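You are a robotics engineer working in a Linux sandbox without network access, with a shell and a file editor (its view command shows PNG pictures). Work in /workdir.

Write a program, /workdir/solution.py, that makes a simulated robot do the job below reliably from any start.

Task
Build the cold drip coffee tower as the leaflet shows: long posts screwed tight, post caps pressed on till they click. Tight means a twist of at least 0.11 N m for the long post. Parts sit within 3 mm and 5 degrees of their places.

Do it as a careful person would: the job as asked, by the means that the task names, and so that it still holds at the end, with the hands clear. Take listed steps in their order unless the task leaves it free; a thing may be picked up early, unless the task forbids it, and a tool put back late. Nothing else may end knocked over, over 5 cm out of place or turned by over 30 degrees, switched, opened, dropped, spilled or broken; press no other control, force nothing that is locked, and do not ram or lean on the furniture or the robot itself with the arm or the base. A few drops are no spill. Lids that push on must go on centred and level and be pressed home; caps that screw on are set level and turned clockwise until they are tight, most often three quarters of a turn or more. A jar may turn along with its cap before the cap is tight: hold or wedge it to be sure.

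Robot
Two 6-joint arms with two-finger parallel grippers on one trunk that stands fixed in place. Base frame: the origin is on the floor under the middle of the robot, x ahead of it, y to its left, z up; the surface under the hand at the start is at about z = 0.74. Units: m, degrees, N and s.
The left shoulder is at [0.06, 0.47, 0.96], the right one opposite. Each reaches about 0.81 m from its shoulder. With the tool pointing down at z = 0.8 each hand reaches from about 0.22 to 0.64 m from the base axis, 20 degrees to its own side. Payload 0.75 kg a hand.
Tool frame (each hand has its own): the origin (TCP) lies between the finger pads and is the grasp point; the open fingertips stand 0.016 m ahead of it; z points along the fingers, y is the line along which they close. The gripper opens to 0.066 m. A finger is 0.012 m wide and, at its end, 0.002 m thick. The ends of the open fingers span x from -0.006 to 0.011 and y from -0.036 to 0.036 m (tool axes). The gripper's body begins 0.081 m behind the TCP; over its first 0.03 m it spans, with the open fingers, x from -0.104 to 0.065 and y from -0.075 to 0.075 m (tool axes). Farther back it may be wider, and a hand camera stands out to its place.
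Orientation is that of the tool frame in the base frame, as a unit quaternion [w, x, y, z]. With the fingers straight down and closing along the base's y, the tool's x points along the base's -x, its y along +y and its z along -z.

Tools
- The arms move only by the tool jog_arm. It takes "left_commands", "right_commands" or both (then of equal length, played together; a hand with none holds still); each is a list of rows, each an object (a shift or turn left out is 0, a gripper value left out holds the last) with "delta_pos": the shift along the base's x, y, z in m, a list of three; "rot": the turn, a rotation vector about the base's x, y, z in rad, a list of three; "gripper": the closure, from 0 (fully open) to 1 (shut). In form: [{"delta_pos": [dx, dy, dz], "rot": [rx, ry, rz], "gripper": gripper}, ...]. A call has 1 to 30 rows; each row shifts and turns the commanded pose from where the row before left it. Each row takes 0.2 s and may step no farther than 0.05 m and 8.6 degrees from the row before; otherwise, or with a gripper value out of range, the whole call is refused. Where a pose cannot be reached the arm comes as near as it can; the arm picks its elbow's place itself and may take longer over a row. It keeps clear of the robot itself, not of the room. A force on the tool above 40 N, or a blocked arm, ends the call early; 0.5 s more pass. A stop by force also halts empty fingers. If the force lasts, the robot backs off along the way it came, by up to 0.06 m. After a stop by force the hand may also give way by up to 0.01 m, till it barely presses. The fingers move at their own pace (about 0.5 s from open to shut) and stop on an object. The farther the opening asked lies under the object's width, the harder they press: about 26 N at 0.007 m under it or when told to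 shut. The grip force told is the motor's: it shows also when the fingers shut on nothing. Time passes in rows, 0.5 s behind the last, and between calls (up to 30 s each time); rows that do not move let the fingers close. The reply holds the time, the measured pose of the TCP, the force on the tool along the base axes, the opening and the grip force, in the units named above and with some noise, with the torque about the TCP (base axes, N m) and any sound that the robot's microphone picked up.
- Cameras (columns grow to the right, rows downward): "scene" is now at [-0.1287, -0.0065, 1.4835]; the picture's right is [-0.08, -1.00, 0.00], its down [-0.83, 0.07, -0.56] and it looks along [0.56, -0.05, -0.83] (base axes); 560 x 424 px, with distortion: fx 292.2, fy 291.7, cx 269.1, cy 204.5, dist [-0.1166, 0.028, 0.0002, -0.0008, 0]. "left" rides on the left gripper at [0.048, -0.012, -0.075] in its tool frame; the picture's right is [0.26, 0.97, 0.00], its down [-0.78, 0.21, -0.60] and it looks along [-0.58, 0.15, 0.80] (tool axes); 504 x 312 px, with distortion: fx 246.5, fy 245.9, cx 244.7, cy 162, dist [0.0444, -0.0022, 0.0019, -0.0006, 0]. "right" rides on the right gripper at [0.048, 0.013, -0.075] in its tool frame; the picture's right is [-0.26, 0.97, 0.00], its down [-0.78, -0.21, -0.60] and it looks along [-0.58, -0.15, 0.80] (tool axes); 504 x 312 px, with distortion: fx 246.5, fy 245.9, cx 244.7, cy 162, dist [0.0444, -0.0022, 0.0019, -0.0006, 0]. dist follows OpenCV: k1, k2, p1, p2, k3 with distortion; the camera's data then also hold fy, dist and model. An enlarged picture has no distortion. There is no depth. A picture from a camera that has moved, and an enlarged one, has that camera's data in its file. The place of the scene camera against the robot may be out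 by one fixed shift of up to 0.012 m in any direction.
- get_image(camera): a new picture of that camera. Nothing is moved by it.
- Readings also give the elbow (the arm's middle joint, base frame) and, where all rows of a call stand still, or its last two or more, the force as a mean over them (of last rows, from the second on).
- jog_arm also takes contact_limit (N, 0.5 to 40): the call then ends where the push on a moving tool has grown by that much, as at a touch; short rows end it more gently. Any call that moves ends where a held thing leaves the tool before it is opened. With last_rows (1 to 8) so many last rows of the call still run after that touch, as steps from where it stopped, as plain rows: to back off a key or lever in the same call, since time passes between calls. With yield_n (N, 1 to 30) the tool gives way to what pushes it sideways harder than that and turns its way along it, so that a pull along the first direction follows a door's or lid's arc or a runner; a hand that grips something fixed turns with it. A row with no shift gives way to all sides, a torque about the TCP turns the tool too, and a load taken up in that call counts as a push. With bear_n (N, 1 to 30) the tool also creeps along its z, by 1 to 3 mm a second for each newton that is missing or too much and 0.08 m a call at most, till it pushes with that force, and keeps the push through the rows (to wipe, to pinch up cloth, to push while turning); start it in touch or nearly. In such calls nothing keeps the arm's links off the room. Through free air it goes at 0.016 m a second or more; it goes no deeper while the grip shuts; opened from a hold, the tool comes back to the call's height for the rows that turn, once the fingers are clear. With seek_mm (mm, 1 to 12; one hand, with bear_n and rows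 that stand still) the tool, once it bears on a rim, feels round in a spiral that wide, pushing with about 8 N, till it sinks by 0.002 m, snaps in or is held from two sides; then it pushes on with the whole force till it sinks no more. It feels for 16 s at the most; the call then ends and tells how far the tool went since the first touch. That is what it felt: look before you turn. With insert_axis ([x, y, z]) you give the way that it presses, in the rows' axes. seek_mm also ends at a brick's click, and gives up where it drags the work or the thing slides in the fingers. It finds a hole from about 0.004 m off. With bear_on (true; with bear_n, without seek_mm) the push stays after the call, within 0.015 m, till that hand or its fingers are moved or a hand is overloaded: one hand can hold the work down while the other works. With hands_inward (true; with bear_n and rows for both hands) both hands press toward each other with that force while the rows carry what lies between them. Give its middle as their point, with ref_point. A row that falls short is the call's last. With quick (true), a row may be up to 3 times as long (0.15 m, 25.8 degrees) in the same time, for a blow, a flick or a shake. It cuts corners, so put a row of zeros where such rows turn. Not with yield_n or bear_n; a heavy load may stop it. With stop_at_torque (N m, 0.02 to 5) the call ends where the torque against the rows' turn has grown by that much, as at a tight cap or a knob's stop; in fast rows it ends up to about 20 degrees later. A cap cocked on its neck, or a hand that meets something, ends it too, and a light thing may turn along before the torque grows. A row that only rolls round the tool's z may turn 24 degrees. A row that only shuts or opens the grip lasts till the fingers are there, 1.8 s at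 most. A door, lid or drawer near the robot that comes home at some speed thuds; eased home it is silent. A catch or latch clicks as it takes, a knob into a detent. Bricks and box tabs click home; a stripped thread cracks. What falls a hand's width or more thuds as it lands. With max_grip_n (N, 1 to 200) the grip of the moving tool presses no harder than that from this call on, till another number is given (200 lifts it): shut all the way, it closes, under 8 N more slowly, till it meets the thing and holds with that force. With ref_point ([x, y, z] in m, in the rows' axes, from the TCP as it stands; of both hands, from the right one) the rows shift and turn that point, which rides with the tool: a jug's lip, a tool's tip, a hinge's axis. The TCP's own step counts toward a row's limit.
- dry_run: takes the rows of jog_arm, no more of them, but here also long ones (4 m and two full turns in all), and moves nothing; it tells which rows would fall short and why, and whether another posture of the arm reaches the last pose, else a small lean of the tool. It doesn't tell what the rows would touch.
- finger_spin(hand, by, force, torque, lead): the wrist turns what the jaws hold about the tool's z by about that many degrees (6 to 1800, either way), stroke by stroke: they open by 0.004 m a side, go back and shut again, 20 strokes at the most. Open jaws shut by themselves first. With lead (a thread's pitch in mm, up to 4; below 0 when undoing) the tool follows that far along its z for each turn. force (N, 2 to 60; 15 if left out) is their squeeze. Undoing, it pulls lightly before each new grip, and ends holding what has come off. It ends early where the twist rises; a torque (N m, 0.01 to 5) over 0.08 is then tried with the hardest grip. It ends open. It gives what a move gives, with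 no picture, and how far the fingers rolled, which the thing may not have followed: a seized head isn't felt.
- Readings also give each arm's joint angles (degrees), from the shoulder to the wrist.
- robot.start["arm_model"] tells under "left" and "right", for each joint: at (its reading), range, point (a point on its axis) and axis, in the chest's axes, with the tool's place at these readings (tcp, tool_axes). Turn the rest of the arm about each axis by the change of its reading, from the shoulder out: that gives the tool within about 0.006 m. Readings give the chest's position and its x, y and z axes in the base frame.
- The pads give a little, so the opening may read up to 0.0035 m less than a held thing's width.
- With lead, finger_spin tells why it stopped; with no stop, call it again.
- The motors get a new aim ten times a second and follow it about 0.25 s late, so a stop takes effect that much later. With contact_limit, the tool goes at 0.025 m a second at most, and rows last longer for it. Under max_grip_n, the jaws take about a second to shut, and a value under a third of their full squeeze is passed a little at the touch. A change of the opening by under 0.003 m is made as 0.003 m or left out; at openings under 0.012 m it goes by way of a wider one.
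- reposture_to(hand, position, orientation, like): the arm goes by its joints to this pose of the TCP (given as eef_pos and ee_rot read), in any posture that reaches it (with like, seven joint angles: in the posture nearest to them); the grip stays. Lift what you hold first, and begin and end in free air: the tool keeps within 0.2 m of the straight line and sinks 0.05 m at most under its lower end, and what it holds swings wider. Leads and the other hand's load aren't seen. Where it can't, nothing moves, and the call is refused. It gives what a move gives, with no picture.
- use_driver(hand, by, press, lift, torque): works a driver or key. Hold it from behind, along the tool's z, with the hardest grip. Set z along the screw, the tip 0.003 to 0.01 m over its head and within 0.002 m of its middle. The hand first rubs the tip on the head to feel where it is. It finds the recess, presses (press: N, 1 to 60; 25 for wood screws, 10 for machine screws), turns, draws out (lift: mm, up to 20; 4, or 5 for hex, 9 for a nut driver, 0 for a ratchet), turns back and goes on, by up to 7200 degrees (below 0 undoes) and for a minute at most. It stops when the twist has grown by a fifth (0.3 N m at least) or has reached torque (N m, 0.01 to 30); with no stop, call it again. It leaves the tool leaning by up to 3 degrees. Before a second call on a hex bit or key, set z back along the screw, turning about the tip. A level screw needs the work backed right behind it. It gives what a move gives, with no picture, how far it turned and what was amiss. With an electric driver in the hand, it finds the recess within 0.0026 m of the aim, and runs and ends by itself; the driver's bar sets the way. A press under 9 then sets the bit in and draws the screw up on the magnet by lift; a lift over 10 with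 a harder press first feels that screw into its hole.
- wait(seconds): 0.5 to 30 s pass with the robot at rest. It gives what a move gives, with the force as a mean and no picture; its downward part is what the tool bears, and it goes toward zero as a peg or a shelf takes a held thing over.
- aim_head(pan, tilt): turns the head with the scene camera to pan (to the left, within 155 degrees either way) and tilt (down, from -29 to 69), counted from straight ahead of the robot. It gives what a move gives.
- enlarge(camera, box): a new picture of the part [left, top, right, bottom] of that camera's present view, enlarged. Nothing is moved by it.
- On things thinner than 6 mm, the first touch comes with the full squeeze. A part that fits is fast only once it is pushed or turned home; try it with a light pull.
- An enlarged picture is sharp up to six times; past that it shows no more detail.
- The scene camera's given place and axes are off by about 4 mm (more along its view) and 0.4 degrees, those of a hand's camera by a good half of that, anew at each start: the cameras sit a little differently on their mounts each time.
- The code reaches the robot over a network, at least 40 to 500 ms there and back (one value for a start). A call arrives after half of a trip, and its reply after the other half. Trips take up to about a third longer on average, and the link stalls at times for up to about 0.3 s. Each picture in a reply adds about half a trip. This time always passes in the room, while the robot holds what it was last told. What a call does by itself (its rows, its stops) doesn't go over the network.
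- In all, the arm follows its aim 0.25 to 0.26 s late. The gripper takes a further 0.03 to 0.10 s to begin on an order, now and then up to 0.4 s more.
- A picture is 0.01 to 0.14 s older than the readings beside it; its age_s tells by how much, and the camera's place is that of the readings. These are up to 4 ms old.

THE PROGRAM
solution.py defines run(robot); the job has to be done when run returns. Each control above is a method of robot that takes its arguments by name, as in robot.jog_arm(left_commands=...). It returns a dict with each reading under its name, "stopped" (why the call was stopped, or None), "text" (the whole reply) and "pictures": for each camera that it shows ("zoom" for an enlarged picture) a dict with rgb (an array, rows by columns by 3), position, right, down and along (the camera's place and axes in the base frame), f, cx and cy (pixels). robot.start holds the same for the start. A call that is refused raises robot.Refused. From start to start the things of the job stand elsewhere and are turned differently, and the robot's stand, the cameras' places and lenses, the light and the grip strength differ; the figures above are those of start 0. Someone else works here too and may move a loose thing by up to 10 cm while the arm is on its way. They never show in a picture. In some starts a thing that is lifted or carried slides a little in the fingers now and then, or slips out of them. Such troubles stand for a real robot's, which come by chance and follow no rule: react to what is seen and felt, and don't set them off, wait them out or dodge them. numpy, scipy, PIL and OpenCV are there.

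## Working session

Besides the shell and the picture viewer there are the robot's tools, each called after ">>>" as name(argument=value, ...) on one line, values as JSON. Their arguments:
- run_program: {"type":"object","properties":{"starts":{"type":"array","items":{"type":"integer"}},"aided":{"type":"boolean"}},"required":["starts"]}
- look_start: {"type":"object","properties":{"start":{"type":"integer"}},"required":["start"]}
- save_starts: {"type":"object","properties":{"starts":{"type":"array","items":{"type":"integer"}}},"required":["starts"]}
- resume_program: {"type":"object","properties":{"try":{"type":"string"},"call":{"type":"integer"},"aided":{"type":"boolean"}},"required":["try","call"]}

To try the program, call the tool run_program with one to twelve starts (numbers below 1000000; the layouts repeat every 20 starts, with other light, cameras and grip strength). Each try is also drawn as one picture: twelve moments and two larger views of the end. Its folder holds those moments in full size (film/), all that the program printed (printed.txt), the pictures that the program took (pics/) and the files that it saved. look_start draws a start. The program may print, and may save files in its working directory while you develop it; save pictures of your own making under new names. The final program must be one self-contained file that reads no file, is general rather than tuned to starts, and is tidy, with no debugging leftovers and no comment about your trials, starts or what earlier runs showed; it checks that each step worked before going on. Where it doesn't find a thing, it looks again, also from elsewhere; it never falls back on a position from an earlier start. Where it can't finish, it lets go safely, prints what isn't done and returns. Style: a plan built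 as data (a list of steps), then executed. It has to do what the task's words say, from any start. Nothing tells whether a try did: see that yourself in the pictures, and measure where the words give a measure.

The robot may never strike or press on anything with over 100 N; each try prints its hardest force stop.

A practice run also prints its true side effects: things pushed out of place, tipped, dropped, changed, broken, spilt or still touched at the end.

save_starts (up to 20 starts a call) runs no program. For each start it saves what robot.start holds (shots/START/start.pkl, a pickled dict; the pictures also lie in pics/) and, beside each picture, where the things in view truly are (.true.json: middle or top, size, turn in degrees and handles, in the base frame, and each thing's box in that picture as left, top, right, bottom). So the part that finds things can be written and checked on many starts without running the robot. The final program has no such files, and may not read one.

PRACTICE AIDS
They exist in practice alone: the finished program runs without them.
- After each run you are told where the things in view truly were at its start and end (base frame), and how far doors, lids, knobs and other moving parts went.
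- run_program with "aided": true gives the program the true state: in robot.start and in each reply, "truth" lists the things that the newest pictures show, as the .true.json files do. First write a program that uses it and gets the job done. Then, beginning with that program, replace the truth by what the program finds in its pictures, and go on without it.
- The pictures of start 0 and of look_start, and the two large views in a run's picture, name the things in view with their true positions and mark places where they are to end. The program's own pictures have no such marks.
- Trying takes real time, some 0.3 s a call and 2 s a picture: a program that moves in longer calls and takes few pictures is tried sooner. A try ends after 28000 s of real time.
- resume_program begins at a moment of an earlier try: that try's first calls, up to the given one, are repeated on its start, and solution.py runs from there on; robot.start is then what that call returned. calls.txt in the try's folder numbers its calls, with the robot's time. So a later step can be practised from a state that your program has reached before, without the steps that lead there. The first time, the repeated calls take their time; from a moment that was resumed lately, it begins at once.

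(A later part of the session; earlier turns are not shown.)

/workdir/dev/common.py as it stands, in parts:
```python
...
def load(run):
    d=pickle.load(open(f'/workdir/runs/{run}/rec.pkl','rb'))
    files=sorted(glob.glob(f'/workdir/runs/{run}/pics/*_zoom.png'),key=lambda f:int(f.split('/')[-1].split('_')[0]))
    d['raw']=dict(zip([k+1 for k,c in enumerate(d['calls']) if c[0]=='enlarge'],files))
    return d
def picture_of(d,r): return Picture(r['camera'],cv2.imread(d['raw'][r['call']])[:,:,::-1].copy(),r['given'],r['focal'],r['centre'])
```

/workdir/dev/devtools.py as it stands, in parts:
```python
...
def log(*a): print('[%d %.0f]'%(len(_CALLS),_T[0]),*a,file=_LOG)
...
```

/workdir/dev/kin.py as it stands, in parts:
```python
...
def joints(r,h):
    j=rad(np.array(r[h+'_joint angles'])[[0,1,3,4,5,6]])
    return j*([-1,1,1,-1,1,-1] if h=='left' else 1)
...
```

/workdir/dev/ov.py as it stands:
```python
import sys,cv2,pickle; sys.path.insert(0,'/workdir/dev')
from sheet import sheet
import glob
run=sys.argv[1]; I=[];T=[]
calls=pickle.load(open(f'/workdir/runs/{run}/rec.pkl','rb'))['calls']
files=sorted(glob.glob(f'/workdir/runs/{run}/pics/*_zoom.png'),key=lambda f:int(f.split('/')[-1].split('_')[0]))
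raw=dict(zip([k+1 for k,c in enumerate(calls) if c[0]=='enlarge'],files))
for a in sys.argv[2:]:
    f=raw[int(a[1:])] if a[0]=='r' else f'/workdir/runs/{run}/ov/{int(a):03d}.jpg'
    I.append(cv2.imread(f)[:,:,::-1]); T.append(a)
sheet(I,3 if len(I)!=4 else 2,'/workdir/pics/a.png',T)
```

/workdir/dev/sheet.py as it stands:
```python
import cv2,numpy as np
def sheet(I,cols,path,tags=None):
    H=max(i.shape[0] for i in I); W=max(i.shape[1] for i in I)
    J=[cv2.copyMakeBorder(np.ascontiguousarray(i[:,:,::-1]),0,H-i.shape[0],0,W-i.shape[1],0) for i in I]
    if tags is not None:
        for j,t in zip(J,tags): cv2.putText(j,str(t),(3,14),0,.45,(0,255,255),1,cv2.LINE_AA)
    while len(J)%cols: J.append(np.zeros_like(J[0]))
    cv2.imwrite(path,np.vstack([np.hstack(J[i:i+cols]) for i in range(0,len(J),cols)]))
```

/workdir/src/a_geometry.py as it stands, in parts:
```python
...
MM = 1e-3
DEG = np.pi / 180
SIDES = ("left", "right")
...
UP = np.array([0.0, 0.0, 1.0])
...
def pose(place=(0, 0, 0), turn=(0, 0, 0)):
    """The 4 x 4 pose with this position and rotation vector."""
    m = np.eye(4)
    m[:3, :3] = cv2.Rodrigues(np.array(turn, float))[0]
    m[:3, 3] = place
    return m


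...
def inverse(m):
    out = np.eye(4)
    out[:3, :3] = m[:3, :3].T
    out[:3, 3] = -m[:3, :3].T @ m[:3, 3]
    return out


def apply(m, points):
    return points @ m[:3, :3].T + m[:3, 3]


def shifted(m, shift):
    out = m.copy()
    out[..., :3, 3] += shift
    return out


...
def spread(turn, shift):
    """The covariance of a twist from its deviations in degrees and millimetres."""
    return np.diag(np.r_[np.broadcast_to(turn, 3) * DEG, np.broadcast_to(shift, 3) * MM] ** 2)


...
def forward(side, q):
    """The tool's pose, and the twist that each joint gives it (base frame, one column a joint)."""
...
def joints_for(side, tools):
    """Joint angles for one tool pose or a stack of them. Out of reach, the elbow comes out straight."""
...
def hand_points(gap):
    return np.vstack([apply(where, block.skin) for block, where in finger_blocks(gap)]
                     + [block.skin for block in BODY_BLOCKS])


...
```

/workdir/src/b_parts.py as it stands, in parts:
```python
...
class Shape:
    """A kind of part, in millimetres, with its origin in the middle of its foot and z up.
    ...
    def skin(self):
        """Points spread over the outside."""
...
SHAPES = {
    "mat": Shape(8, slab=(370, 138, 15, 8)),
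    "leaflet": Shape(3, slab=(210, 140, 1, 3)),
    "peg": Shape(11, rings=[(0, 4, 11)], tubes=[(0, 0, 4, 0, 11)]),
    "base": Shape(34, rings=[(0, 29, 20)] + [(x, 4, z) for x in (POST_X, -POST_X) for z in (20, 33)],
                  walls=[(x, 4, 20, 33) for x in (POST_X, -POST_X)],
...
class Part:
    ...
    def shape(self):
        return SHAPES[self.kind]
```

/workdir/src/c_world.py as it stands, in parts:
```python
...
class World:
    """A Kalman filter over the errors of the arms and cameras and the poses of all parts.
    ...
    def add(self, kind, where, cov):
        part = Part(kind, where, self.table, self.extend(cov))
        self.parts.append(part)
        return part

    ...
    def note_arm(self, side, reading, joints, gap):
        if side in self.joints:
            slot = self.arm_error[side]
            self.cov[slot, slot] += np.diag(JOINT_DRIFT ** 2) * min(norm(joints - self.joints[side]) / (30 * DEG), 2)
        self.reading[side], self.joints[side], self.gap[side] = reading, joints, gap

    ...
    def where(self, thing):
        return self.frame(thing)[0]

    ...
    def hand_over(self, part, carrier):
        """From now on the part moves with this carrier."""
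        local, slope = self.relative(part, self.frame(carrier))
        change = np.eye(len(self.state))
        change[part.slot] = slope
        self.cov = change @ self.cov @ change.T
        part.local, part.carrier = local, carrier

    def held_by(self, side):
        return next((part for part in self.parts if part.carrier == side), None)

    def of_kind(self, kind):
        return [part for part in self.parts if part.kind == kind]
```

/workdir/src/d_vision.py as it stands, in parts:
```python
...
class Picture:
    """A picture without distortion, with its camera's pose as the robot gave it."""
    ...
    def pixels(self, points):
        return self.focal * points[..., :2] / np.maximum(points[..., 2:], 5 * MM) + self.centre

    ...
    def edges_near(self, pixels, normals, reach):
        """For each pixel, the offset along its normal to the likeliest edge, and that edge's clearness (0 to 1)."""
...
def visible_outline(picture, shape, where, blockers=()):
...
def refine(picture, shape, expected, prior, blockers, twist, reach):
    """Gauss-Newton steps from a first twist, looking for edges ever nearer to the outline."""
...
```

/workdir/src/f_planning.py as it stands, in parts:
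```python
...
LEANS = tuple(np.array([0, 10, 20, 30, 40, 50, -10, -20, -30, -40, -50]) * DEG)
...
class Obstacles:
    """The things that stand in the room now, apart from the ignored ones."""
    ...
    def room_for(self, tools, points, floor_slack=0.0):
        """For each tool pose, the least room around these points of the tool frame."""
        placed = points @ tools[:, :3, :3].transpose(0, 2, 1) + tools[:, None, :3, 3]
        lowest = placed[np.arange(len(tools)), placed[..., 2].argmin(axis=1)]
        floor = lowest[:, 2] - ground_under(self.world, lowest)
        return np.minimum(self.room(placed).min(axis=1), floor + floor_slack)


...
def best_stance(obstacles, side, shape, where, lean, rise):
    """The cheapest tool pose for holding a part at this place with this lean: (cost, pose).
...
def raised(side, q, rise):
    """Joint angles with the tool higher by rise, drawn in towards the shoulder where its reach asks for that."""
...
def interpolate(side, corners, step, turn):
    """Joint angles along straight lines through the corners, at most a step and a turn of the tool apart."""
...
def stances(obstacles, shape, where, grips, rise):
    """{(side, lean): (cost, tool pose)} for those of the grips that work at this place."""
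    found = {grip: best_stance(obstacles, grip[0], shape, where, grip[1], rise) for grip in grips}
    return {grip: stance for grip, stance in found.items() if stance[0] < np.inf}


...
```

```bash
cd /workdir; for s in 0 8; do grep -E "LEG|picked|stage|wiggled|aligned|PLACED|tight|felt|MOVED" runs/012_start$s/log.txt | cut -c1-170 | tail -n +9; echo; done; tail -32 runs/012_start7/log.txt | head -18 | cut -c1-200
```

```text
[88 170] felt [-0.04  0.04  0.02  0.02  0.02]
[96 186] look scene 1378 MOVED *base:0.96/215/0.8 *longpo:1.00/20/0.8 shortp:0.86/42/0.7 waterc:0.86/113/0.8 carafe:0.91/29/0.9 cap:0.95/68/1.3 cap:0.89/66/1.5
[131 255] felt [0.18 0.25 0.21 0.18 0.18]
[134 258] look scene 1396 *base:0.94/210/0.3 MOVED *longpo:0.81/22/0.7 shortp:0.91/32/2.0 waterc:0.85/113/1.7 carafe:0.88/24/1.2 cap:0.98/42/1.7 cap:0.92/74/1.9
[134 258] tight [70.69  3.23 21.71] long post true [0.409, -0.078, 0.829] tilt 0 yaw -169.0 est-true [ 4.9 -2.5  0.1] tilt 0.3 base true [0.413, -0.008, 0.765] tilt 0 yaw
[137 264] LEG second long post left cost 0.0  lean 0
[151 289] look left 297 MOVED *longpo:0.95/80/0.4
[152 289] picked [-0.43  1.67  0.25 -1.2  -1.63 -3.04] 0.0187 long post true [0.473, 0.222, 0.842] tilt 2 yaw -91.0 est-true [ 3.5 -1.5 -0.3] tilt 1.6
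[154 293] look left 250 *base:0.94/63/0.8 MOVED *longpo:0.96/78/0.3
[163 306] aligned [ 0.19  0.03 -0.03 -0.64  1.13 10.31]
[164 308] stage 1 [ 0.17 -0.08 -0.03 -0.6  -0.51  4.22]
[165 311] stage -5 [ 0.38 -0.34 -0.03  1.1   1.25  0.76]
[170 317] PLACED second long post [-0.19  0.    0.01 -0.34  0.14 -0.08] long post true [0.418, 0.062, 0.832] tilt 0 yaw -107.0 est-true [ 2.6 -1.8 -0.1] tilt 0.2
[183 339] felt [0.04 0.06 0.04 0.05 0.09]
[193 358] look scene 1349 *base:1.00/168/0.4 longpo:0.92/84/1.4 MOVED *longpo:0.81/16/0.9 shortp:0.91/70/1.0 waterc:0.88/124/0.6 carafe:0.95/34/0.3 cap:0.91/81/1.1 cap:0.
[195 363] look left 250 *base:0.98/47/0.7 MOVED *longpo:0.96/80/0.9 filter:0.97/75/2.0
[209 399] look scene 1349 *base:0.98/167/0.4 longpo:0.93/84/2.1 MOVED *longpo:1.00/14/0.4 shortp:0.94/72/3.8 waterc:0.88/126/2.8 carafe:0.95/34/2.5 cap:0.92/81/2.6 cap:0.
[223 426] felt [0.15 0.18 0.25 0.31 0.17]
[226 429] look scene 1364 MOVED *base:0.99/176/0.6 longpo:0.89/84/1.0 *longpo:1.00/22/0.2 shortp:0.96/49/0.5 waterc:0.89/118/0.4 carafe:0.88/34/0.3 cap:0.94/81/1.2 cap:0.
[226 429] tight [-70.3   -0.38  21.51] long post true [0.415, 0.062, 0.829] tilt 0 yaw -121.0 est-true [ 2.  -1.4 -0.1] tilt 0.1 base true [0.412, -0.007, 0.765] tilt 0 y
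[229 436] LEG carafe left cost 1.0  lean 10
[244 458] picked [ 0.05  0.11 -0.67 -0.74  0.46 -0.46] 0.0539 carafe true [0.275, 0.173, 0.817] tilt 0 yaw -14.0 est-true [ 3.3 -0.2 -0.3] tilt 0.4
[255 477] aligned [ 0.33 -0.05  0.1   0.18  2.19  4.45]
[256 479] stage -5 [-0.67 -0.26  0.09  0.88 -1.4   0.98]
[261 485] PLACED carafe [ 0.04 -0.04  0.14  0.71 -1.    0.6 ] carafe true [0.413, -0.008, 0.798] tilt 0 yaw 26.0 est-true [ 1.8 -2.2 -0.6] tilt 0.1
[261 485] LEG lower shelf right cost 1.0  lean 10
[276 513] picked [-0.29  0.09 -0.39  0.06 -0.29 -0.44] 0.055 shelf true [0.333, -0.369, 0.79] tilt 0 yaw -40.0 est-true [-1.2 -2.  -0.3] tilt 0.2
[287 534] aligned [-0.1   0.19  0.07 -0.7  -1.19 29.76]
[288 536] stage 19 [ 0.01 -0.03 -0.35 -0.82  0.07 16.35]
[289 538] stage 7 [-0.26 -0.11 -0.27 -0.34 -0.06  7.46]
[290 541] stage -5 [-0.19 -0.35 -0.24 -0.7   0.19 -0.25]
[295 546] PLACED lower shelf [ 0.25 -0.   -0.12 -0.67  0.23 -0.02] shelf true [0.412, -0.008, 0.866] tilt 0 yaw 87.0 est-true [ 1.8 -2.   0.1] tilt 0.2
[295 546] LEG filter cup left cost 1.6  lean 20
[308 570] picked [-0.14 -0.07  0.69  0.77  0.68 -0.69] 0.0495 filter cup true [0.374, 0.235, 0.812] tilt 1 yaw -90.0 est-true [ 3.5 -1.7 -0.3] tilt 0.5
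[310 578] look left 319 *shelf:0.91/34/1.0 cap:0.94/31/2.4 MOVED *filter:0.94/146/0.6
[318 589] aligned [-0.13  0.05 -0.05  0.35 -0.29 23.07]
[319 592] stage 12 [ 0.06  0.26  0.53  0.05 -0.84 11.7 ]
[320 595] stage -5 [ 0.23  0.19  0.35  0.37 -0.92  0.37]
[325 600] PLACED filter cup [-0.05 -0.27  0.23 -0.32 -0.48  0.14] filter cup true [0.412, -0.008, 0.88] tilt 0 yaw 163.0 est-true [ 2.5 -1.7 -0.2] tilt 0.3
[325 600] LEG stem filter left cost 4.5  lean 20
[339 624] picked [ 1.13 -0.37 -0.17 -0.1   0.4  -1.05] 0.0128 stem filter true [0.255, 0.281, 0.814] tilt 1 yaw 75.0 est-true [ 3.5 -0.1 -0.1] tilt 1.1
[341 630] look left 406 shelf:1.00/42/1.4 longpo:0.94/35/1.6 !shortp:0.65/60/0.6 shortp:0.71/50/0.7 waterc:0.86/61/0.9 *filter:0.91/45/0.8 cap:0.91/23/2.1 MOVED *stemfi:0
[350 642] aligned [ 0.07 -0.06  0.09  0.64  0.12 53.12]
[351 645] stage 44 [ 0.29  0.22  0.   -1.96  0.34 42.6 ]
[352 647] stage 32 [-0.05  0.17  0.03 -2.39 -0.75 34.92]
[353 651] stage 12 [ 0.16  0.02 -0.16 -2.12  1.07 13.01]
[354 654] stage -5 [-0.37 -0.31 -0.22 -0.95 -0.73  0.96]
[359 660] PLACED stem filter [-0.11 -0.45 -0.16 -0.52 -0.94  0.17] stem filter true [0.412, -0.009, 0.887] tilt 0 yaw 12.0 est-true [ 2.  -1.8 -0.2] tilt 0.5
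[359 660] LEG first short post right cost 0.0  lean 0
[374 687] picked [-0.08 -0.76  0.12  0.63 -0.76 -0.63] 0.0187 short post true [0.463, -0.241, 0.829] tilt 1 yaw -91.0 est-true [ 0.6 -2.7 -2.2] tilt 0.6
[385 706] aligned [ 0.31  0.3  -0.17 -0.08  1.88 22.15]
[386 709] stage 7 [ 0.21  0.24 -0.05  0.75  0.34  5.03]
[387 711] stage -5 [ 0.44  0.58 -0.09 -0.29  1.03 -0.27]
[392 717] PLACED first short post [-0.14 -0.   -0.08  0.15  0.24  0.06] short post true [0.409, -0.078, 0.918] tilt 0 yaw -93.0 est-true [ 1.8 -1.4  0. ] tilt 0.1
[392 717] LEG second short post right cost 1.1  lean 30
[403 737] look right 290 base:1.00/33/1.1 waterc:0.91/53/0.9 MOVED *shortp:0.89/79/1.1
[404 737] picked [-0.1  -0.51 -0.25 -0.09 -0.54  5.63] 0.0187 short post true [0.465, -0.178, 0.824] tilt 0 yaw -94.0 est-true [ 1.3 -2.9 -0.6] tilt 0.5
[415 755] aligned [-0.3  -0.17 -0.36 -0.16 -1.52 13.97]
[416 758] stage 7 [-0.21  0.16 -0.09  0.37  0.2   9.81]
[417 760] stage -5 [ 0.14  0.57  0.14 -0.47  0.55 -0.32]
[422 766] PLACED second short post [-0.13 -0.09  0.18  0.1   0.35 -0.34] short post true [0.415, 0.062, 0.918] tilt 0 yaw -111.0 est-true [ 3.4 -1.3  0.2] tilt 0.2
[422 766] LEG upper shelf left cost 2.2  lean 30
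[435 791] look left 250 MOVED *shelf:0.97/148/1.0
[436 791] picked [-0.16  1.94 -0.12 -0.98  0.85  3.37] 0.055 shelf true [0.407, 0.372, 0.784] tilt 3 yaw 125.0 est-true [ 4.8 -1.1 -0.4] tilt 3.1
[439 802] look left 250 filter:0.92/148/1.7 stemfi:0.86/105/2.0 MOVED *shelf:0.95/146/3.1
[448 814] aligned [-0.18  0.1  -0.11  0.18 -1.15 23.37]
[449 816] stage 14 [-0.14 -0.13  0.15  0.62  0.62 12.64]
[450 819] stage 2 [-0.05 -0.03  0.16  0.53  0.5   1.92]
[451 821] stage -5 [ 0.17 -0.92  0.38  2.12  1.96  0.27]
[456 826] PLACED upper shelf [-0.12  0.09  0.12  0.71  0.47  0.06] shelf true [0.412, -0.008, 0.948] tilt 0 yaw -93.0 est-true [ 3.2 -2.2  0.7] tilt 0.1

[119 185] look scene 1339 MOVED *base:0.96/217/1.4 longpo:0.98/98/0.7 *longpo:0.91/23/0.4 shortp:0.91/98/1.1 waterc:0.97/116/0.8 filter:1.00/27/0.8 stemfi:0.87/169/2.5 ca
[133 205] felt [0.16 0.22 0.21 0.17 0.1 ]
[136 207] tight [69.97 -0.16 21.16] long post true [0.452, -0.089, 0.829] tilt 0 yaw -96.0 est-true [-0.5 -1.  -1.4] tilt 0.2 base true [0.459, -0.019, 0.765] tilt 0 yaw 
[139 212] LEG second long post left cost 0.1  lean 10
[154 232] picked [-0.51 -1.27  0.27  0.64 -0.02 -1.34] 0.0186 long post true [0.521, 0.153, 0.842] tilt 1 yaw -92.0 est-true [ 0.  -0.9 -1.6] tilt 1.3
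[163 241] aligned [ 0.1  -0.11  0.37  0.01  0.5  14.12]
[164 244] stage 1 [ 0.01  0.13 -0.08 -0.45  0.98  1.32]
[165 245] stage -5 [ 0.11  0.14 -0.4  -0.82  1.   -0.02]
[169 250] look left 417 MOVED *base:1.00/122/1.1 *longpo:0.95/96/0.4 !cap:0.51/61/1.4
[170 250] PLACED second long post [-0.19 -0.07 -0.57 -0.3   0.03 -0.14] long post true [0.468, 0.051, 0.832] tilt 0 yaw -110.0 est-true [-0.4 -1.1 -1.2] tilt 0.2
[183 264] felt [0.04 0.03 0.04 0.04 0.03]
[193 278] look scene 1275 MOVED *base:0.99/170/0.4 MOVED *longpo:0.88/16/1.0 longpo:0.93/84/0.5 shortp:0.93/98/0.8 waterc:0.95/118/0.3 filter:1.00/49/0.6 stemfi:0.84/169/
[195 282] look left 250 *base:1.00/52/0.9 MOVED *longpo:0.93/68/1.3 filter:0.98/44/1.6 cap:0.96/82/1.6
[204 300] look scene 1275 MOVED *base:1.00/170/0.9 *longpo:1.00/18/0.4 longpo:0.93/84/0.5 shortp:0.97/98/0.8 waterc:0.92/118/0.5 filter:1.00/55/0.8 stemfi:0.88/169/1.3 ca
[229 337] felt [0.22 0.22 0.25 0.13 0.2 ]
[232 339] look scene 1290 *base:0.99/176/0.3 MOVED *longpo:0.88/23/0.9 longpo:0.94/84/0.4 shortp:0.94/98/1.4 waterc:0.94/118/0.3 filter:0.96/55/0.7 stemfi:0.88/169/1.7 ca
[232 339] tight [-71.22   4.88  21.89] long post true [0.464, 0.056, 0.829] tilt 0 yaw -124.0 est-true [3.4 0.6 0.1] tilt 0.3 base true [0.458, -0.014, 0.765] tilt 0 yaw 
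[235 344] LEG carafe left cost 2.9  lean 50
[248 359] picked [ 0.08 -0.27 -0.14 -0.27  0.26  0.51] 0.0539 carafe true [0.339, 0.214, 0.818] tilt 1 yaw 106.0 est-true [-0.9  1.7 -1.2] tilt 0.9
[250 365] look left 285 *base:0.98/43/1.2 !longpo:0.38/19/3.1 cap:0.80/42/4.1 MOVED *carafe:0.95/123/3.4
[259 372] aligned [-0.01 -0.4  -0.02  1.35 -0.28  8.63]
[260 375] stage -5 [-0.31 -0.28  0.02  0.85  0.32  1.16]
[265 379] PLACED carafe [-0.41 -0.22 -0.08  1.01  0.23  0.45] carafe true [0.459, -0.013, 0.798] tilt 0 yaw 25.0 est-true [-1.6 -0.3 -0.5] tilt 0.5
[265 379] LEG lower shelf right cost 1.8  lean 20
[280 401] picked [-0.24 -0.13  0.41  0.43  0.02  1.26] 0.0551 shelf true [0.42, -0.361, 0.79] tilt 1 yaw 173.0 est-true [-2.  -2.2 -2. ] tilt 0.3
[291 415] aligned [-0.23 -0.28  0.23  1.06 -0.48 33.6 ]
[292 417] stage 19 [-0.26 -0.06  0.01  0.19  0.85 19.92]
[293 419] stage 7 [-0.2  -0.08 -0.23  0.59 -0.03  8.44]
[294 421] stage -5 [-0.16 -0.07 -0.22  0.51  0.06 -2.3 ]
[299 425] PLACED lower shelf [ 0.05  0.05 -0.11  0.13 -0.38 -2.62] shelf true [0.459, -0.014, 0.866] tilt 0 yaw 86.0 est-true [-1.8 -0.1 -0.8] tilt 0.1
[299 425] LEG filter cup left cost 1.9  lean 20
[312 444] picked [ 0.02 -0.16 -0.2  -0.33  0.49 -0.65] 0.0508 filter cup true [0.428, 0.193, 0.811] tilt 0 yaw -106.0 est-true [ 0.1  0.5 -1.1] tilt 0.4
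[323 456] aligned [ 0.14  0.52 -0.41 -1.51  0.95 21.69]
[324 457] stage 12 [-0.47  0.21  0.2  -1.32 -1.84  6.92]
[325 459] stage -5 [ 0.15 -0.32  0.17  0.49  0.09  0.32]
[330 463] PLACED filter cup [-0.05  0.03 -0.01  0.36 -0.08  0.18] filter cup true [0.458, -0.014, 0.88] tilt 0 yaw -76.0 est-true [-0.7 -0.2 -0.6] tilt 0.1
[330 463] LEG stem filter right cost 4.0  lean 20
[334 476] look right 437 base:1.00/36/1.7 MOVED *stemfi:0.92/166/0.7
[344 485] look scene 1563 base:1.00/49/1.6 cap:0.95/82/1.5 MOVED *stemfi:0.94/57/0.9
[344 485] picked [ 1.11  0.22 -0.24  1.3   0.45 -3.  ] 0.0126 stem filter true [0.361, 0.094, 0.815] tilt 0 yaw -66.0 est-true [-2.2  0.7  1.9] tilt 0.2
[346 489] look right 391 shelf:1.00/36/0.8 !longpo:0.24/38/1.1 *filter:0.98/40/1.5 MOVED *stemfi:0.93/116/1.0
[355 497] aligned [-0.4  -0.09  0.16 -0.39 -1.95 50.89]
[356 499] stage 44 [-0.11  0.12  0.22 -1.56 -0.76 45.74]
[357 501] stage 32 [ 0.05 -0.01  0.08 -0.45  0.38 35.85]
[358 505] stage 12 [-0.2  -0.08  0.29  0.66 -1.92 11.51]
[359 507] stage -5 [ 0.24  0.38  0.09 -0.43 -0.6   1.12]
[364 511] PLACED stem filter [-0.01  0.03  0.08 -0.41 -1.09  0.13] stem filter true [0.457, -0.014, 0.887] tilt 0 yaw -74.0 est-true [-0.7 -0.1 -0.5] tilt 0.0
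[364 511] LEG first short post right cost 0.1  lean 10
[377 525] picked [-0.43 -0.32  0.05  0.27  0.19  0.61] 0.0187 short post true [0.502, -0.244, 0.828] tilt 1 yaw -93.0 est-true [-1.5 -1.3 -1.8] tilt 0.2
[388 537] aligned [-0.08  0.08 -0.11 -0.22 -1.14 16.48]
[389 538] stage 7 [ 0.08 -0.15  0.41 -0.05 -0.05  7.69]
[390 541] stage -5 [ 0.34  0.28  0.28 -0.66  1.04  0.5 ]
[395 545] PLACED first short post [ 0.07 -0.21  0.74 -0.07  0.86  0.1 ] short post true [0.453, -0.084, 0.918] tilt 0 yaw -79.0 est-true [-0.9 -0.1 -1.9] tilt 0.2
[395 545] LEG second short post right cost 1.5  lean 30
[407 559] picked [0.04 0.2  0.1  0.13 0.09 0.39] 0.0187 short post true [0.505, -0.185, 0.828] tilt 0 yaw -92.0 est-true [-1.7 -0.8 -2.8] tilt 0.4
[418 571] aligned [ 0.21  0.04 -0.04  0.42  0.92 22.64]
[419 574] stage 7 [-0.    0.49 -0.28 -1.43  0.41  8.33]
[420 576] stage -5 [-0.1   0.72 -0.13 -2.45  0.19 -2.99]
[425 580] PLACED second short post [ 0.29  0.13 -0.16 -0.36  0.46 -5.01] short post true [0.463, 0.056, 0.918] tilt 0 yaw -111.0 est-true [-0.3 -0.5 -1.5] tilt 0.3
[425 580] LEG upper shelf left cost 3.1  lean 40
[440 600] picked [ 0.1  -0.06 -0.18  1.78 -0.98 -0.88] 0.0551 shelf true [0.496, 0.366, 0.786] tilt 5 yaw 114.0 est-true [ 0.1 -0.5 -2. ] tilt 4.6
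[443 610] look left 250 filter:0.95/154/2.1 stemfi:0.85/96/2.3 MOVED *shelf:0.95/132/5.0
[452 620] aligned [-0.16 -0.02 -0.11 -0.39  0.29 27.27]
[453 622] stage 14 [-0.31  0.    0.03 -0.76 -0.64 11.22]
[454 623] stage 2 [-0.09 -0.17 -0.29 -0.67 -0.68  0.91]
[455 625] stage -5 [ 0.09 -1.07  0.02  1.29  0.81  0.45]
[460 629] PLACED upper shelf [0.01 0.12 0.25 0.11 0.06 0.17] shelf true [0.458, -0.014, 0.948] tilt 0 yaw -94.0 est-true [-0.6 -0.4 -1.8] tilt 0.1
[460 629] LEG first cap right cost 3.3  lean 10
[475 649] picked [-0.08  0.15  0.02  0.61 -0.98 -0.04] 0.0189 cap true [0.44, -0.172, 0.793] tilt 0 yaw 74.0 est-true [-1.3 -0.8 -2.9] tilt 0.5

[70 106] look scene 1208 !*base:0.41/256/3.3 shortp:0.93/97/0.5 shortp:0.96/97/0.6 carafe:0.93/141/1.7 lid:0.79/105/0.9 cap:0.90/50/1.1 cap:0.86/69/0.9 *longpo:0.95/22/0.8
[73 112]   move left 9 q [-50  44  55   2  52  -8] dq [-0.08  0.21  0.18  0.16 -0.63 -0.11] dp [ 0.3 -1.2 -2.6] w --+++- F [ 17 -19  -2] 
[74 112] look left 415 !*base:0.41/136/3.4 *longpo:0.92/91/0.2 shortp:0.79/20/1.2 lid:0.72/121/1.3
[75 112] look scene 1194 !*base:0.42/261/3.6 *longpo:1.00/36/0.4 shortp:0.94/97/1.5 shortp:0.94/97/0.7 carafe:0.91/141/1.7 lid:0.84/121/0.4 cap:0.82/60/1.1 cap:0.87/73/1.1
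[75 112] PLACED first long post [ -0.47  -0.17  -2.6  -28.57  20.15  -0.1 ] long post true [0.509, -0.052, 0.832] tilt 0 yaw -103.0 est-true [-0.3  2.  -0.9] tilt 0.5
[76 117]   move left 20 q [  0 -20  99  -3 100  -2] dq [-0.38  0.33 -2.31 -0.31  1.25 -0.41] dp [ 2.4 -2.7 10.5] w +-+-++ F [9 0 6] 
[77 121]   move right 17 q [43 35 68  1 56 -1] dq [-0.06 -0.82  1.89  0.09 -0.74  0.05] dp [-3.6 -3.9 -2.7] w ++-+-- F [-10 -10  -1] 
[79 122] look right 365 !base:0.40/27/4.5 *longpo:0.88/96/0.5 filter:0.91/78/1.5
[80 124]   move right 1 q [43 37 65  1 56 -1] dq [ 0.04  0.27 -0.32 -0.26  0.12  0.09] dp [ 0.8  0.3 -0.9] w ++--+- F [-12 -12  -1] 
[81 126]   move right 7 q [43 46 62  1 52 -1] dq [-0.05  0.05 -0.05  0.02  0.09  0.16] dp [ 0.2 -0.5 -0.4] w ++-+-- F [-11 -12   2] 
[82 126] look right 250 !base:0.34/21/1.6 *longpo:0.90/97/0.1 stemfi:0.85/15/2.7
[83 127]   move right 2 q [43 47 61  1 51 -1] dq [-0.02  0.02  0.14  0.06 -0.11  0.02] dp [-0.2 -0.3 -0.9] w ++-+-- F [-12 -12   2] 
Traceback (most recent call last):
  File "solution.py", line 1591, in run
    try: _run(Spy(robot))
         ~~~~^^^^^^^^^^^^
  File "solution.py", line 1521, in run
    for step in PLAN: carry_out(rig,tower,step)
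```

```bash
cd /workdir; cat >> dev/common.py <<'E'
def world_from(r):
    w=World()
    for h in SIDES: w.note_arm(h,r['reading'][h],r['joints'][h],r['gap'][h])
    for k,W,c in r['parts']:
        p=w.add(k,W,spread(.1,.1))
        if c: w.hand_over(p,c)
    return w
E
cat > dev/t1.py <<'E'
exec(open('/workdir/dev/common.py').read())
exec(open('/workdir/src/j_plan.py').read()) if 'PLAN' not in globals() else None
d=load('012_start8'); w=world_from(d['rec'][-1]); cap=w.held_by('right')
posts=sorted(w.of_kind('short post'),key=lambda p:w.where(p)[1,3])
for p in posts:
  goal=pose(apply(w.where(p),UP*.085)); ob=Obstacles(w,[cap])
  S=stances(ob,cap.shape,goal,[(s,l) for s in SIDES for l in LEANS],.027)
  print(goal[:3,3],{(k[0][0],round(k[1]/DEG)):round(float(v[0]),1) for k,v in S.items()})
goal=pose(apply(w.where(posts[0]),UP*.085))
c,tool=best_stance(ob,'right',cap.shape,goal,10*DEG,.027); q=joints_for('right',shifted(tool,UP*.027)); print(c,q/DEG,w.joints['right']/DEG)
side='right'; start=w.joints[side]; points=np.vstack([hand_points(w.gap[side]),apply(cap.local,cap.shape.skin())])
h=[forward(side,x)[0][2,3] for x in (start,q)]
for extra in (0,.04,.09,.15):
    top=max(h)+extra; C=[start,raised(side,start,top-h[0]),raised(side,q,top-h[1]),q]
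    path=interpolate(side,C,15*MM,6*DEG); T=np.array([forward(side,x)[0] for x in path]); print(extra,np.round(Obstacles(w).room_for(T,points,.005)/MM).astype(int))
E
python3 dev/t1.py; grep -A14 "stage -5" runs/012_start7/log.txt | cut -c1-180
```

```text
[ 0.45 -0.08  0.95] {('l', 40): 3.1, ('l', 50): 2.6, ('l', -40): 5.4, ('l', -50): 3.8, ('r', 10): 3.1, ('r', 20): 3.2, ('r', 30): 3.1, ('r', 40): 2.9, ('r', 50): 3.1, ('r', -10): 4.1, ('r', -20): 3.8, ('r', -30): 3.6, ('r', -40): 3.4, ('r', -50): 3.1}
[0.46 0.06 0.96] {('l', 10): 4.0, ('l', 20): 3.3, ('l', 30): 3.2, ('l', 40): 2.9, ('l', 50): 3.1, ('l', -10): 6.1, ('l', -20): 4.4, ('l', -30): 3.9, ('l', -40): 3.6, ('l', -50): 3.3, ('r', 30): 5.0, ('r', 40): 2.9, ('r', 50): 2.8, ('r', -40): 4.7, ('r', -50): 3.6}
3.107812987292473 [44.52 33.53 52.51  0.08 83.96 -0.48] [37.7 32.  95.5  0.7 42.5  9.7]
0 [13  8  4 -1  4 18 28 29 37 40 40 40 40 40 40 40 36 30 22 18 17 17]
0.04 [12  8  2  0  2 15 24 25 31 37 40 40 40 40 40 40 40 40 40 40 40 40 40 40 40 31 17]
0.09 [11  7 -1  2 -1 10 19 18 24 29 32 36 40 40 40 40 40 40 40 40 40 40 40 40 40 40 40 40 40 40 40 40 30 17]
0.15 [ 9  3 -4  4 -3  5 12  9 15 17 21 23 27 33 40 40 40 40 40 40 40 40 40 40 40 40 40 40 40 40 40 40 40 40 40 40 40 40 40 40 30 17]
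[67 102] stage -5 [-0.26 -0.26  0.18  0.01 -0.13  0.27]
[68 106]   move left 17 q [-49  60  37   1  53  -7] dq [ 2.83  0.06 -0.28  0.16  0.57  0.24] dp [26.  22.5  0.2] w -+-++- F [-4 14  3] 
[69 106] look left 250 !*base:0.42/132/3.6 *longpo:0.94/67/0.5
[70 106] look scene 1208 !*base:0.41/256/3.3 shortp:0.93/97/0.5 shortp:0.96/97/0.6 carafe:0.93/141/1.7 lid:0.79/105/0.9 cap:0.90/50/1.1 cap:0.86/69/0.9 *longpo:0.95/22/0.8
[73 112]   move left 9 q [-50  44  55   2  52  -8] dq [-0.08  0.21  0.18  0.16 -0.63 -0.11] dp [ 0.3 -1.2 -2.6] w --+++- F [ 17 -19  -2] 
[74 112] look left 415 !*base:0.41/136/3.4 *longpo:0.92/91/0.2 shortp:0.79/20/1.2 lid:0.72/121/1.3
[75 112] look scene 1194 !*base:0.42/261/3.6 *longpo:1.00/36/0.4 shortp:0.94/97/1.5 shortp:0.94/97/0.7 carafe:0.91/141/1.7 lid:0.84/121/0.4 cap:0.82/60/1.1 cap:0.87/73/1.1
[75 112] PLACED first long post [ -0.47  -0.17  -2.6  -28.57  20.15  -0.1 ] long post true [0.509, -0.052, 0.832] tilt 0 yaw -103.0 est-true [-0.3  2.  -0.9] tilt 0.5
[76 117]   move left 20 q [  0 -20  99  -3 100  -2] dq [-0.38  0.33 -2.31 -0.31  1.25 -0.41] dp [ 2.4 -2.7 10.5] w +-+-++ F [9 0 6] 
[77 121]   move right 17 q [43 35 68  1 56 -1] dq [-0.06 -0.82  1.89  0.09 -0.74  0.05] dp [-3.6 -3.9 -2.7] w ++-+-- F [-10 -10  -1] 
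[79 122] look right 365 !base:0.40/27/4.5 *longpo:0.88/96/0.5 filter:0.91/78/1.5
[80 124]   move right 1 q [43 37 65  1 56 -1] dq [ 0.04  0.27 -0.32 -0.26  0.12  0.09] dp [ 0.8  0.3 -0.9] w ++--+- F [-12 -12  -1] 
[81 126]   move right 7 q [43 46 62  1 52 -1] dq [-0.05  0.05 -0.05  0.02  0.09  0.16] dp [ 0.2 -0.5 -0.4] w ++-+-- F [-11 -12   2] 
[82 126] look right 250 !base:0.34/21/1.6 *longpo:0.90/97/0.1 stemfi:0.85/15/2.7
[83 127]   move right 2 q [43 47 61  1 51 -1] dq [-0.02  0.02  0.14  0.06 -0.11  0.02] dp [-0.2 -0.3 -0.9] w ++-+-- F [-12 -12   2] 
```

```bash
cd /workdir; cat > dev/t2.py <<'E'
exec(open('/workdir/dev/common.py').read())
V=[]
for run in ['012_start0','012_start8','012_start6','011_start1','011_start5']:
    d=load(run)
    for r in d['rec']:
        for i,W,sup,c,good in r['fits']:
            if good and r['parts'][i][0]=='base' and r['call'] in d['raw'] and c>120 and 16<r['call']<100 and all(x[2] is None for x in r['parts']):
                V.append((picture_of(d,r),W))
V=V[:40]; print(len(V))
def mk(L=105,Wd=58,c=6,t=20,r=29,sr=4,st=33,px=70):
    return Shape(34, rings=[(0, r, t)] + [(x, sr, z) for x in (px, -px) for z in (t, st)],walls=[(x, sr, t, st) for x in (px, -px)],
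                  tubes=[(x, 0, sr, t, 34) for x in (px, -px)], slab=(L, Wd, c, t), holes=[(0, r, t-5)])
def score(S):
    out=[]
    for pic,W in V:
        f=refine(pic,S,W,np.linalg.inv(spread(1,3)),[],np.zeros(6),4)
        o=visible_outline(pic,S,f.where); off,cl=pic.edges_near(o.pixels,o.normals,3); out.append(np.mean(np.minimum(abs(off),1.5)[cl>.5]**2))
    return round(float(np.mean(out))**.5,4)
base=dict(L=105,Wd=58,c=6,t=20,r=29,sr=4,st=33,px=70)
for k,vals in dict(t=[19,20,21,22,23],L=[104.5,105,105.5],Wd=[57.5,58,58.5],c=[4,6,8],r=[28.5,29,29.5,30],sr=[3.5,4,4.5],st=[32,33,34,35]).items():
    sc=[score(mk(**{**base,k:v})) for v in vals]; base[k]=vals[int(np.argmin(sc))]; print(k,dict(zip(vals,sc)))
E
python3 dev/t2.py
```

```text
40
t {19: 0.4844, 20: 0.5152, 21: 0.518, 22: 0.5557, 23: 0.5709}
L {104.5: 0.4894, 105: 0.4844, 105.5: 0.5171}
Wd {57.5: 0.5436, 58: 0.4844, 58.5: 0.4927}
c {4: 0.5418, 6: 0.4844, 8: 0.4961}
r {28.5: 0.5763, 29: 0.4844, 29.5: 0.5918, 30: 0.7551}
sr {3.5: 0.4981, 4: 0.4844, 4.5: 0.5866}
st {32: 0.4941, 33: 0.4844, 34: 0.5146, 35: 0.5141}
```

```bash
cd /workdir; cat >> dev/common.py <<'E'
def overview(run):
    d=pickle.load(open(f'/workdir/runs/{run}/overview.pkl','rb'))
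    return Picture('scene',cv2.imread(f'/workdir/runs/{run}/overview.png')[:,:,::-1].copy(),*d['over']),Picture('scene',*d['plain']),d
E
cat > dev/t3.py <<'E'
exec(open('/workdir/dev/common.py').read())
runs=['011_start%d'%k for k in (0,1,3,4,5,7)]+['012_start6','012_start8']
out={};I=[]
for run in runs:
    pic,plain,o=overview(run); r=load(run)['rec'][0]
    def col(kind,W):
        px=pic.pixels(apply(W,SHAPES[kind].skin())); m=np.zeros(pic.rgb.shape[:2],np.uint8); cv2.fillConvexPoly(m,cv2.convexHull(px.astype(np.int32)),1); return np.median(pic.rgb[m>0],axis=0)
    b=[W for k,W,c in r['parts'] if k=='base'][0]
    mats=[W for k,W,c in r['parts'] if k=='mat'] or [pose([.376,-.185,.74],[0,0,-89*DEG])]
    ref=col('mat',inverse(r['cam'])@mats[0]); print(run,ref,[ (t['size'],t['centre'],t['yaw'],t['tilt']) for t in o['truth'] if 'leaf' in t['name']])
    for i,W,sup,c,good in r['fits']:
        k=r['parts'][i][0]; l=np.log((col(k,W)+5)/(ref+5)); out.setdefault(k,[]).append([l.mean(),l[0]-l[1],l[2]-l[1],sup])
    I.append(plain.rgb)
for k,v in out.items(): v=np.array(v); print('%-12s'%k,len(v),'mean',v.mean(0),'min',v.min(0),'max',v.max(0))
sheet(I[:6],3,'/workdir/pics/a.png',runs[:6])
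E
python3 dev/t3.py
```

```text
011_start0 [98. 98. 85.] []
011_start1 [114. 104.  89.] []
011_start3 [141. 138. 133.] []
011_start4 [116. 107.  90.] []
011_start5 [112. 101.  83.] []
011_start7 [113. 107.  83.] []
012_start6 [100. 104. 100.] []
012_start8 [102.  97.  83.] []
base         8 mean [ 0.04  0.2  -0.34  0.92] min [-0.06  0.17 -0.41  0.86] max [ 0.18  0.27 -0.26  0.95]
long post    16 mean [-0.41  0.26 -0.2   0.95] min [-0.54  0.21 -0.28  0.92] max [-0.19  0.33 -0.1   0.98]
short post   10 mean [-0.73  0.17 -0.85  0.94] min [-0.83  0.15 -0.89  0.92] max [-0.66  0.21 -0.81  0.97]
water cup    6 mean [-0.15 -0.44  0.47  0.9 ] min [-0.28 -0.46  0.38  0.84] max [-0.05 -0.42  0.5   0.95]
carafe       8 mean [ 0.36 -0.04  0.08  0.9 ] min [ 0.28 -0.08  0.02  0.84] max [0.44 0.03 0.17 0.95]
filter cup   7 mean [ 0.43  0.01 -0.11  0.94] min [ 0.29 -0.03 -0.16  0.92] max [ 0.58  0.08 -0.01  0.96]
cap          12 mean [-0.85 -0.04  0.11  0.91] min [-0.99 -0.09  0.06  0.87] max [-0.67  0.04  0.22  0.94]
shelf        6 mean [ 0.12  0.18 -0.36  0.92] min [ 0.01  0.14 -0.43  0.7 ] max [ 0.24  0.25 -0.28  1.  ]
stem filter  7 mean [ 0.03 -0.06  0.11  0.85] min [-0.01 -0.09  0.04  0.77] max [0.07 0.01 0.22 0.94]
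```

View /workdir/pics/a.png

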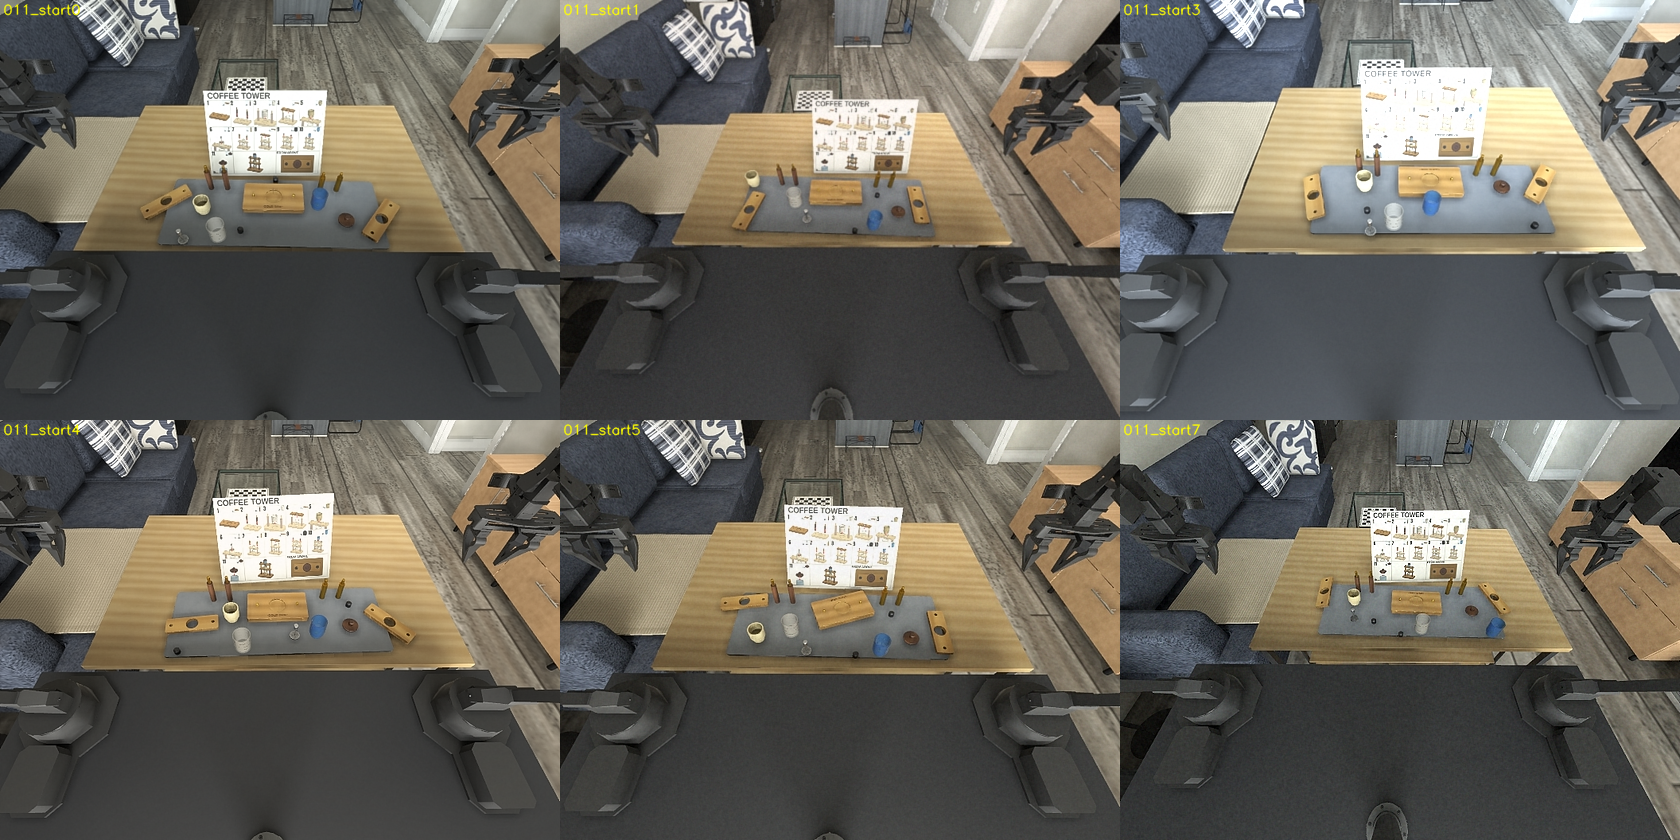

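```bash
cd /workdir; python3 - <<'E'
import json,glob
T=json.load(open(glob.glob('/workdir/shots/2/pics/*scene.true.json')[0]))
T=T if isinstance(T,list) else T.get('things',T)
for t in T:
    if t['name'] in('grey drying mat','coffee tower leaflet','stem filter','post cap','wooden lid','tower shelf'): print(t)
E
python3 dev/ov.py 012_start8 r464 r467 r471 r474 r475 r335
```

```text
{'name': 'tower shelf', 'centre': [0.361, 0.392, 0.753], 'size': [0.176, 0.056, 0.012], 'yaw': -137.0, 'tilt': 5, 'foot_top_z': [0.74, 0.766], 'box': [100, 168, 147, 219]}
{'name': 'tower shelf', 'centre': [0.493, -0.328, 0.754], 'size': [0.176, 0.056, 0.012], 'yaw': -68.0, 'tilt': 0, 'foot_top_z': [0.748, 0.76], 'box': [352, 141, 414, 173]}
{'name': 'stem filter', 'centre': [0.605, 0.348, 0.752], 'size': [0.032, 0.032, 0.062], 'yaw': 98.0, 'tilt': 99, 'foot_top_z': [0.728, 0.775], 'box': [150, 120, 161, 138]}
{'name': 'wooden lid', 'centre': [0.437, -0.16, 0.762], 'size': [0.054, 0.054, 0.028], 'yaw': -29.0, 'tilt': 0, 'foot_top_z': [0.748, 0.776], 'box': [317, 162, 337, 179]}
{'name': 'post cap', 'centre': [0.371, -0.158, 0.757], 'size': [0.02, 0.02, 0.019], 'yaw': -48.0, 'tilt': 0, 'foot_top_z': [0.748, 0.767], 'box': [325, 186, 333, 195]}
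{'name': 'post cap', 'centre': [0.466, 0.251, 0.757], 'size': [0.02, 0.02, 0.019], 'yaw': 18.0, 'tilt': 0, 'foot_top_z': [0.748, 0.767], 'box': [176, 157, 184, 166]}
{'name': 'grey drying mat', 'centre': [0.419, 0.015, 0.749], 'size': [0.74, 0.276, 0.019], 'yaw': -89.0, 'tilt': 0, 'foot_top_z': [0.74, 0.759], 'box': [121, 140, 407, 224]}
{'name': 'coffee tower leaflet', 'centre': [0.7, -0.04, 0.873], 'size': [0.42, 0.193, 0.265], 'yaw': -87.0, 'tilt': 0, 'foot_top_z': [0.74, 1.005], 'box': [206, 21, 363, 133]}Traceback (most recent call last):
  File "/workdir/dev/ov.py", line 9, in <module>
    f=raw[int(a[1:])] if a[0]=='r' else f'/workdir/runs/{run}/ov/{int(a):03d}.jpg'
      ~~~^^^^^^^^^^^^
KeyError: 464
```

```bash
cd /workdir; python3 - <<'E'
exec(open('/workdir/dev/common.py').read())
pic,plain,o=overview('011_start7'); r=load('011_start7')['rec'][0]
print([(k,W[:3,3],W[:2,0]) for k,W,c in r['parts'] if k=='mat'], 'mat' in [k for k,W,c in r['parts']])
print(o['truth'][-3:])
print(pic.rgb[300,950], pic.rgb[200,400])
E
```

```text
[] False
[{'name': 'post cap', 'centre': [0.406, 0.057, 0.757], 'size': [0.02, 0.02, 0.019], 'yaw': 103.0, 'tilt': 0, 'foot_top_z': [0.748, 0.767]}, {'name': 'long post', 'centre': [0.58, 0.132, 0.806], 'size': [0.02, 0.02, 0.117], 'yaw': -91.0, 'tilt': 0, 'foot_top_z': [0.748, 0.865]}, {'name': 'post cap', 'centre': [0.344, -0.05, 0.757], 'size': [0.02, 0.02, 0.019], 'yaw': 60.0, 'tilt': 0, 'foot_top_z': [0.748, 0.767]}]
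[116 127 125] [146 125  87]
```

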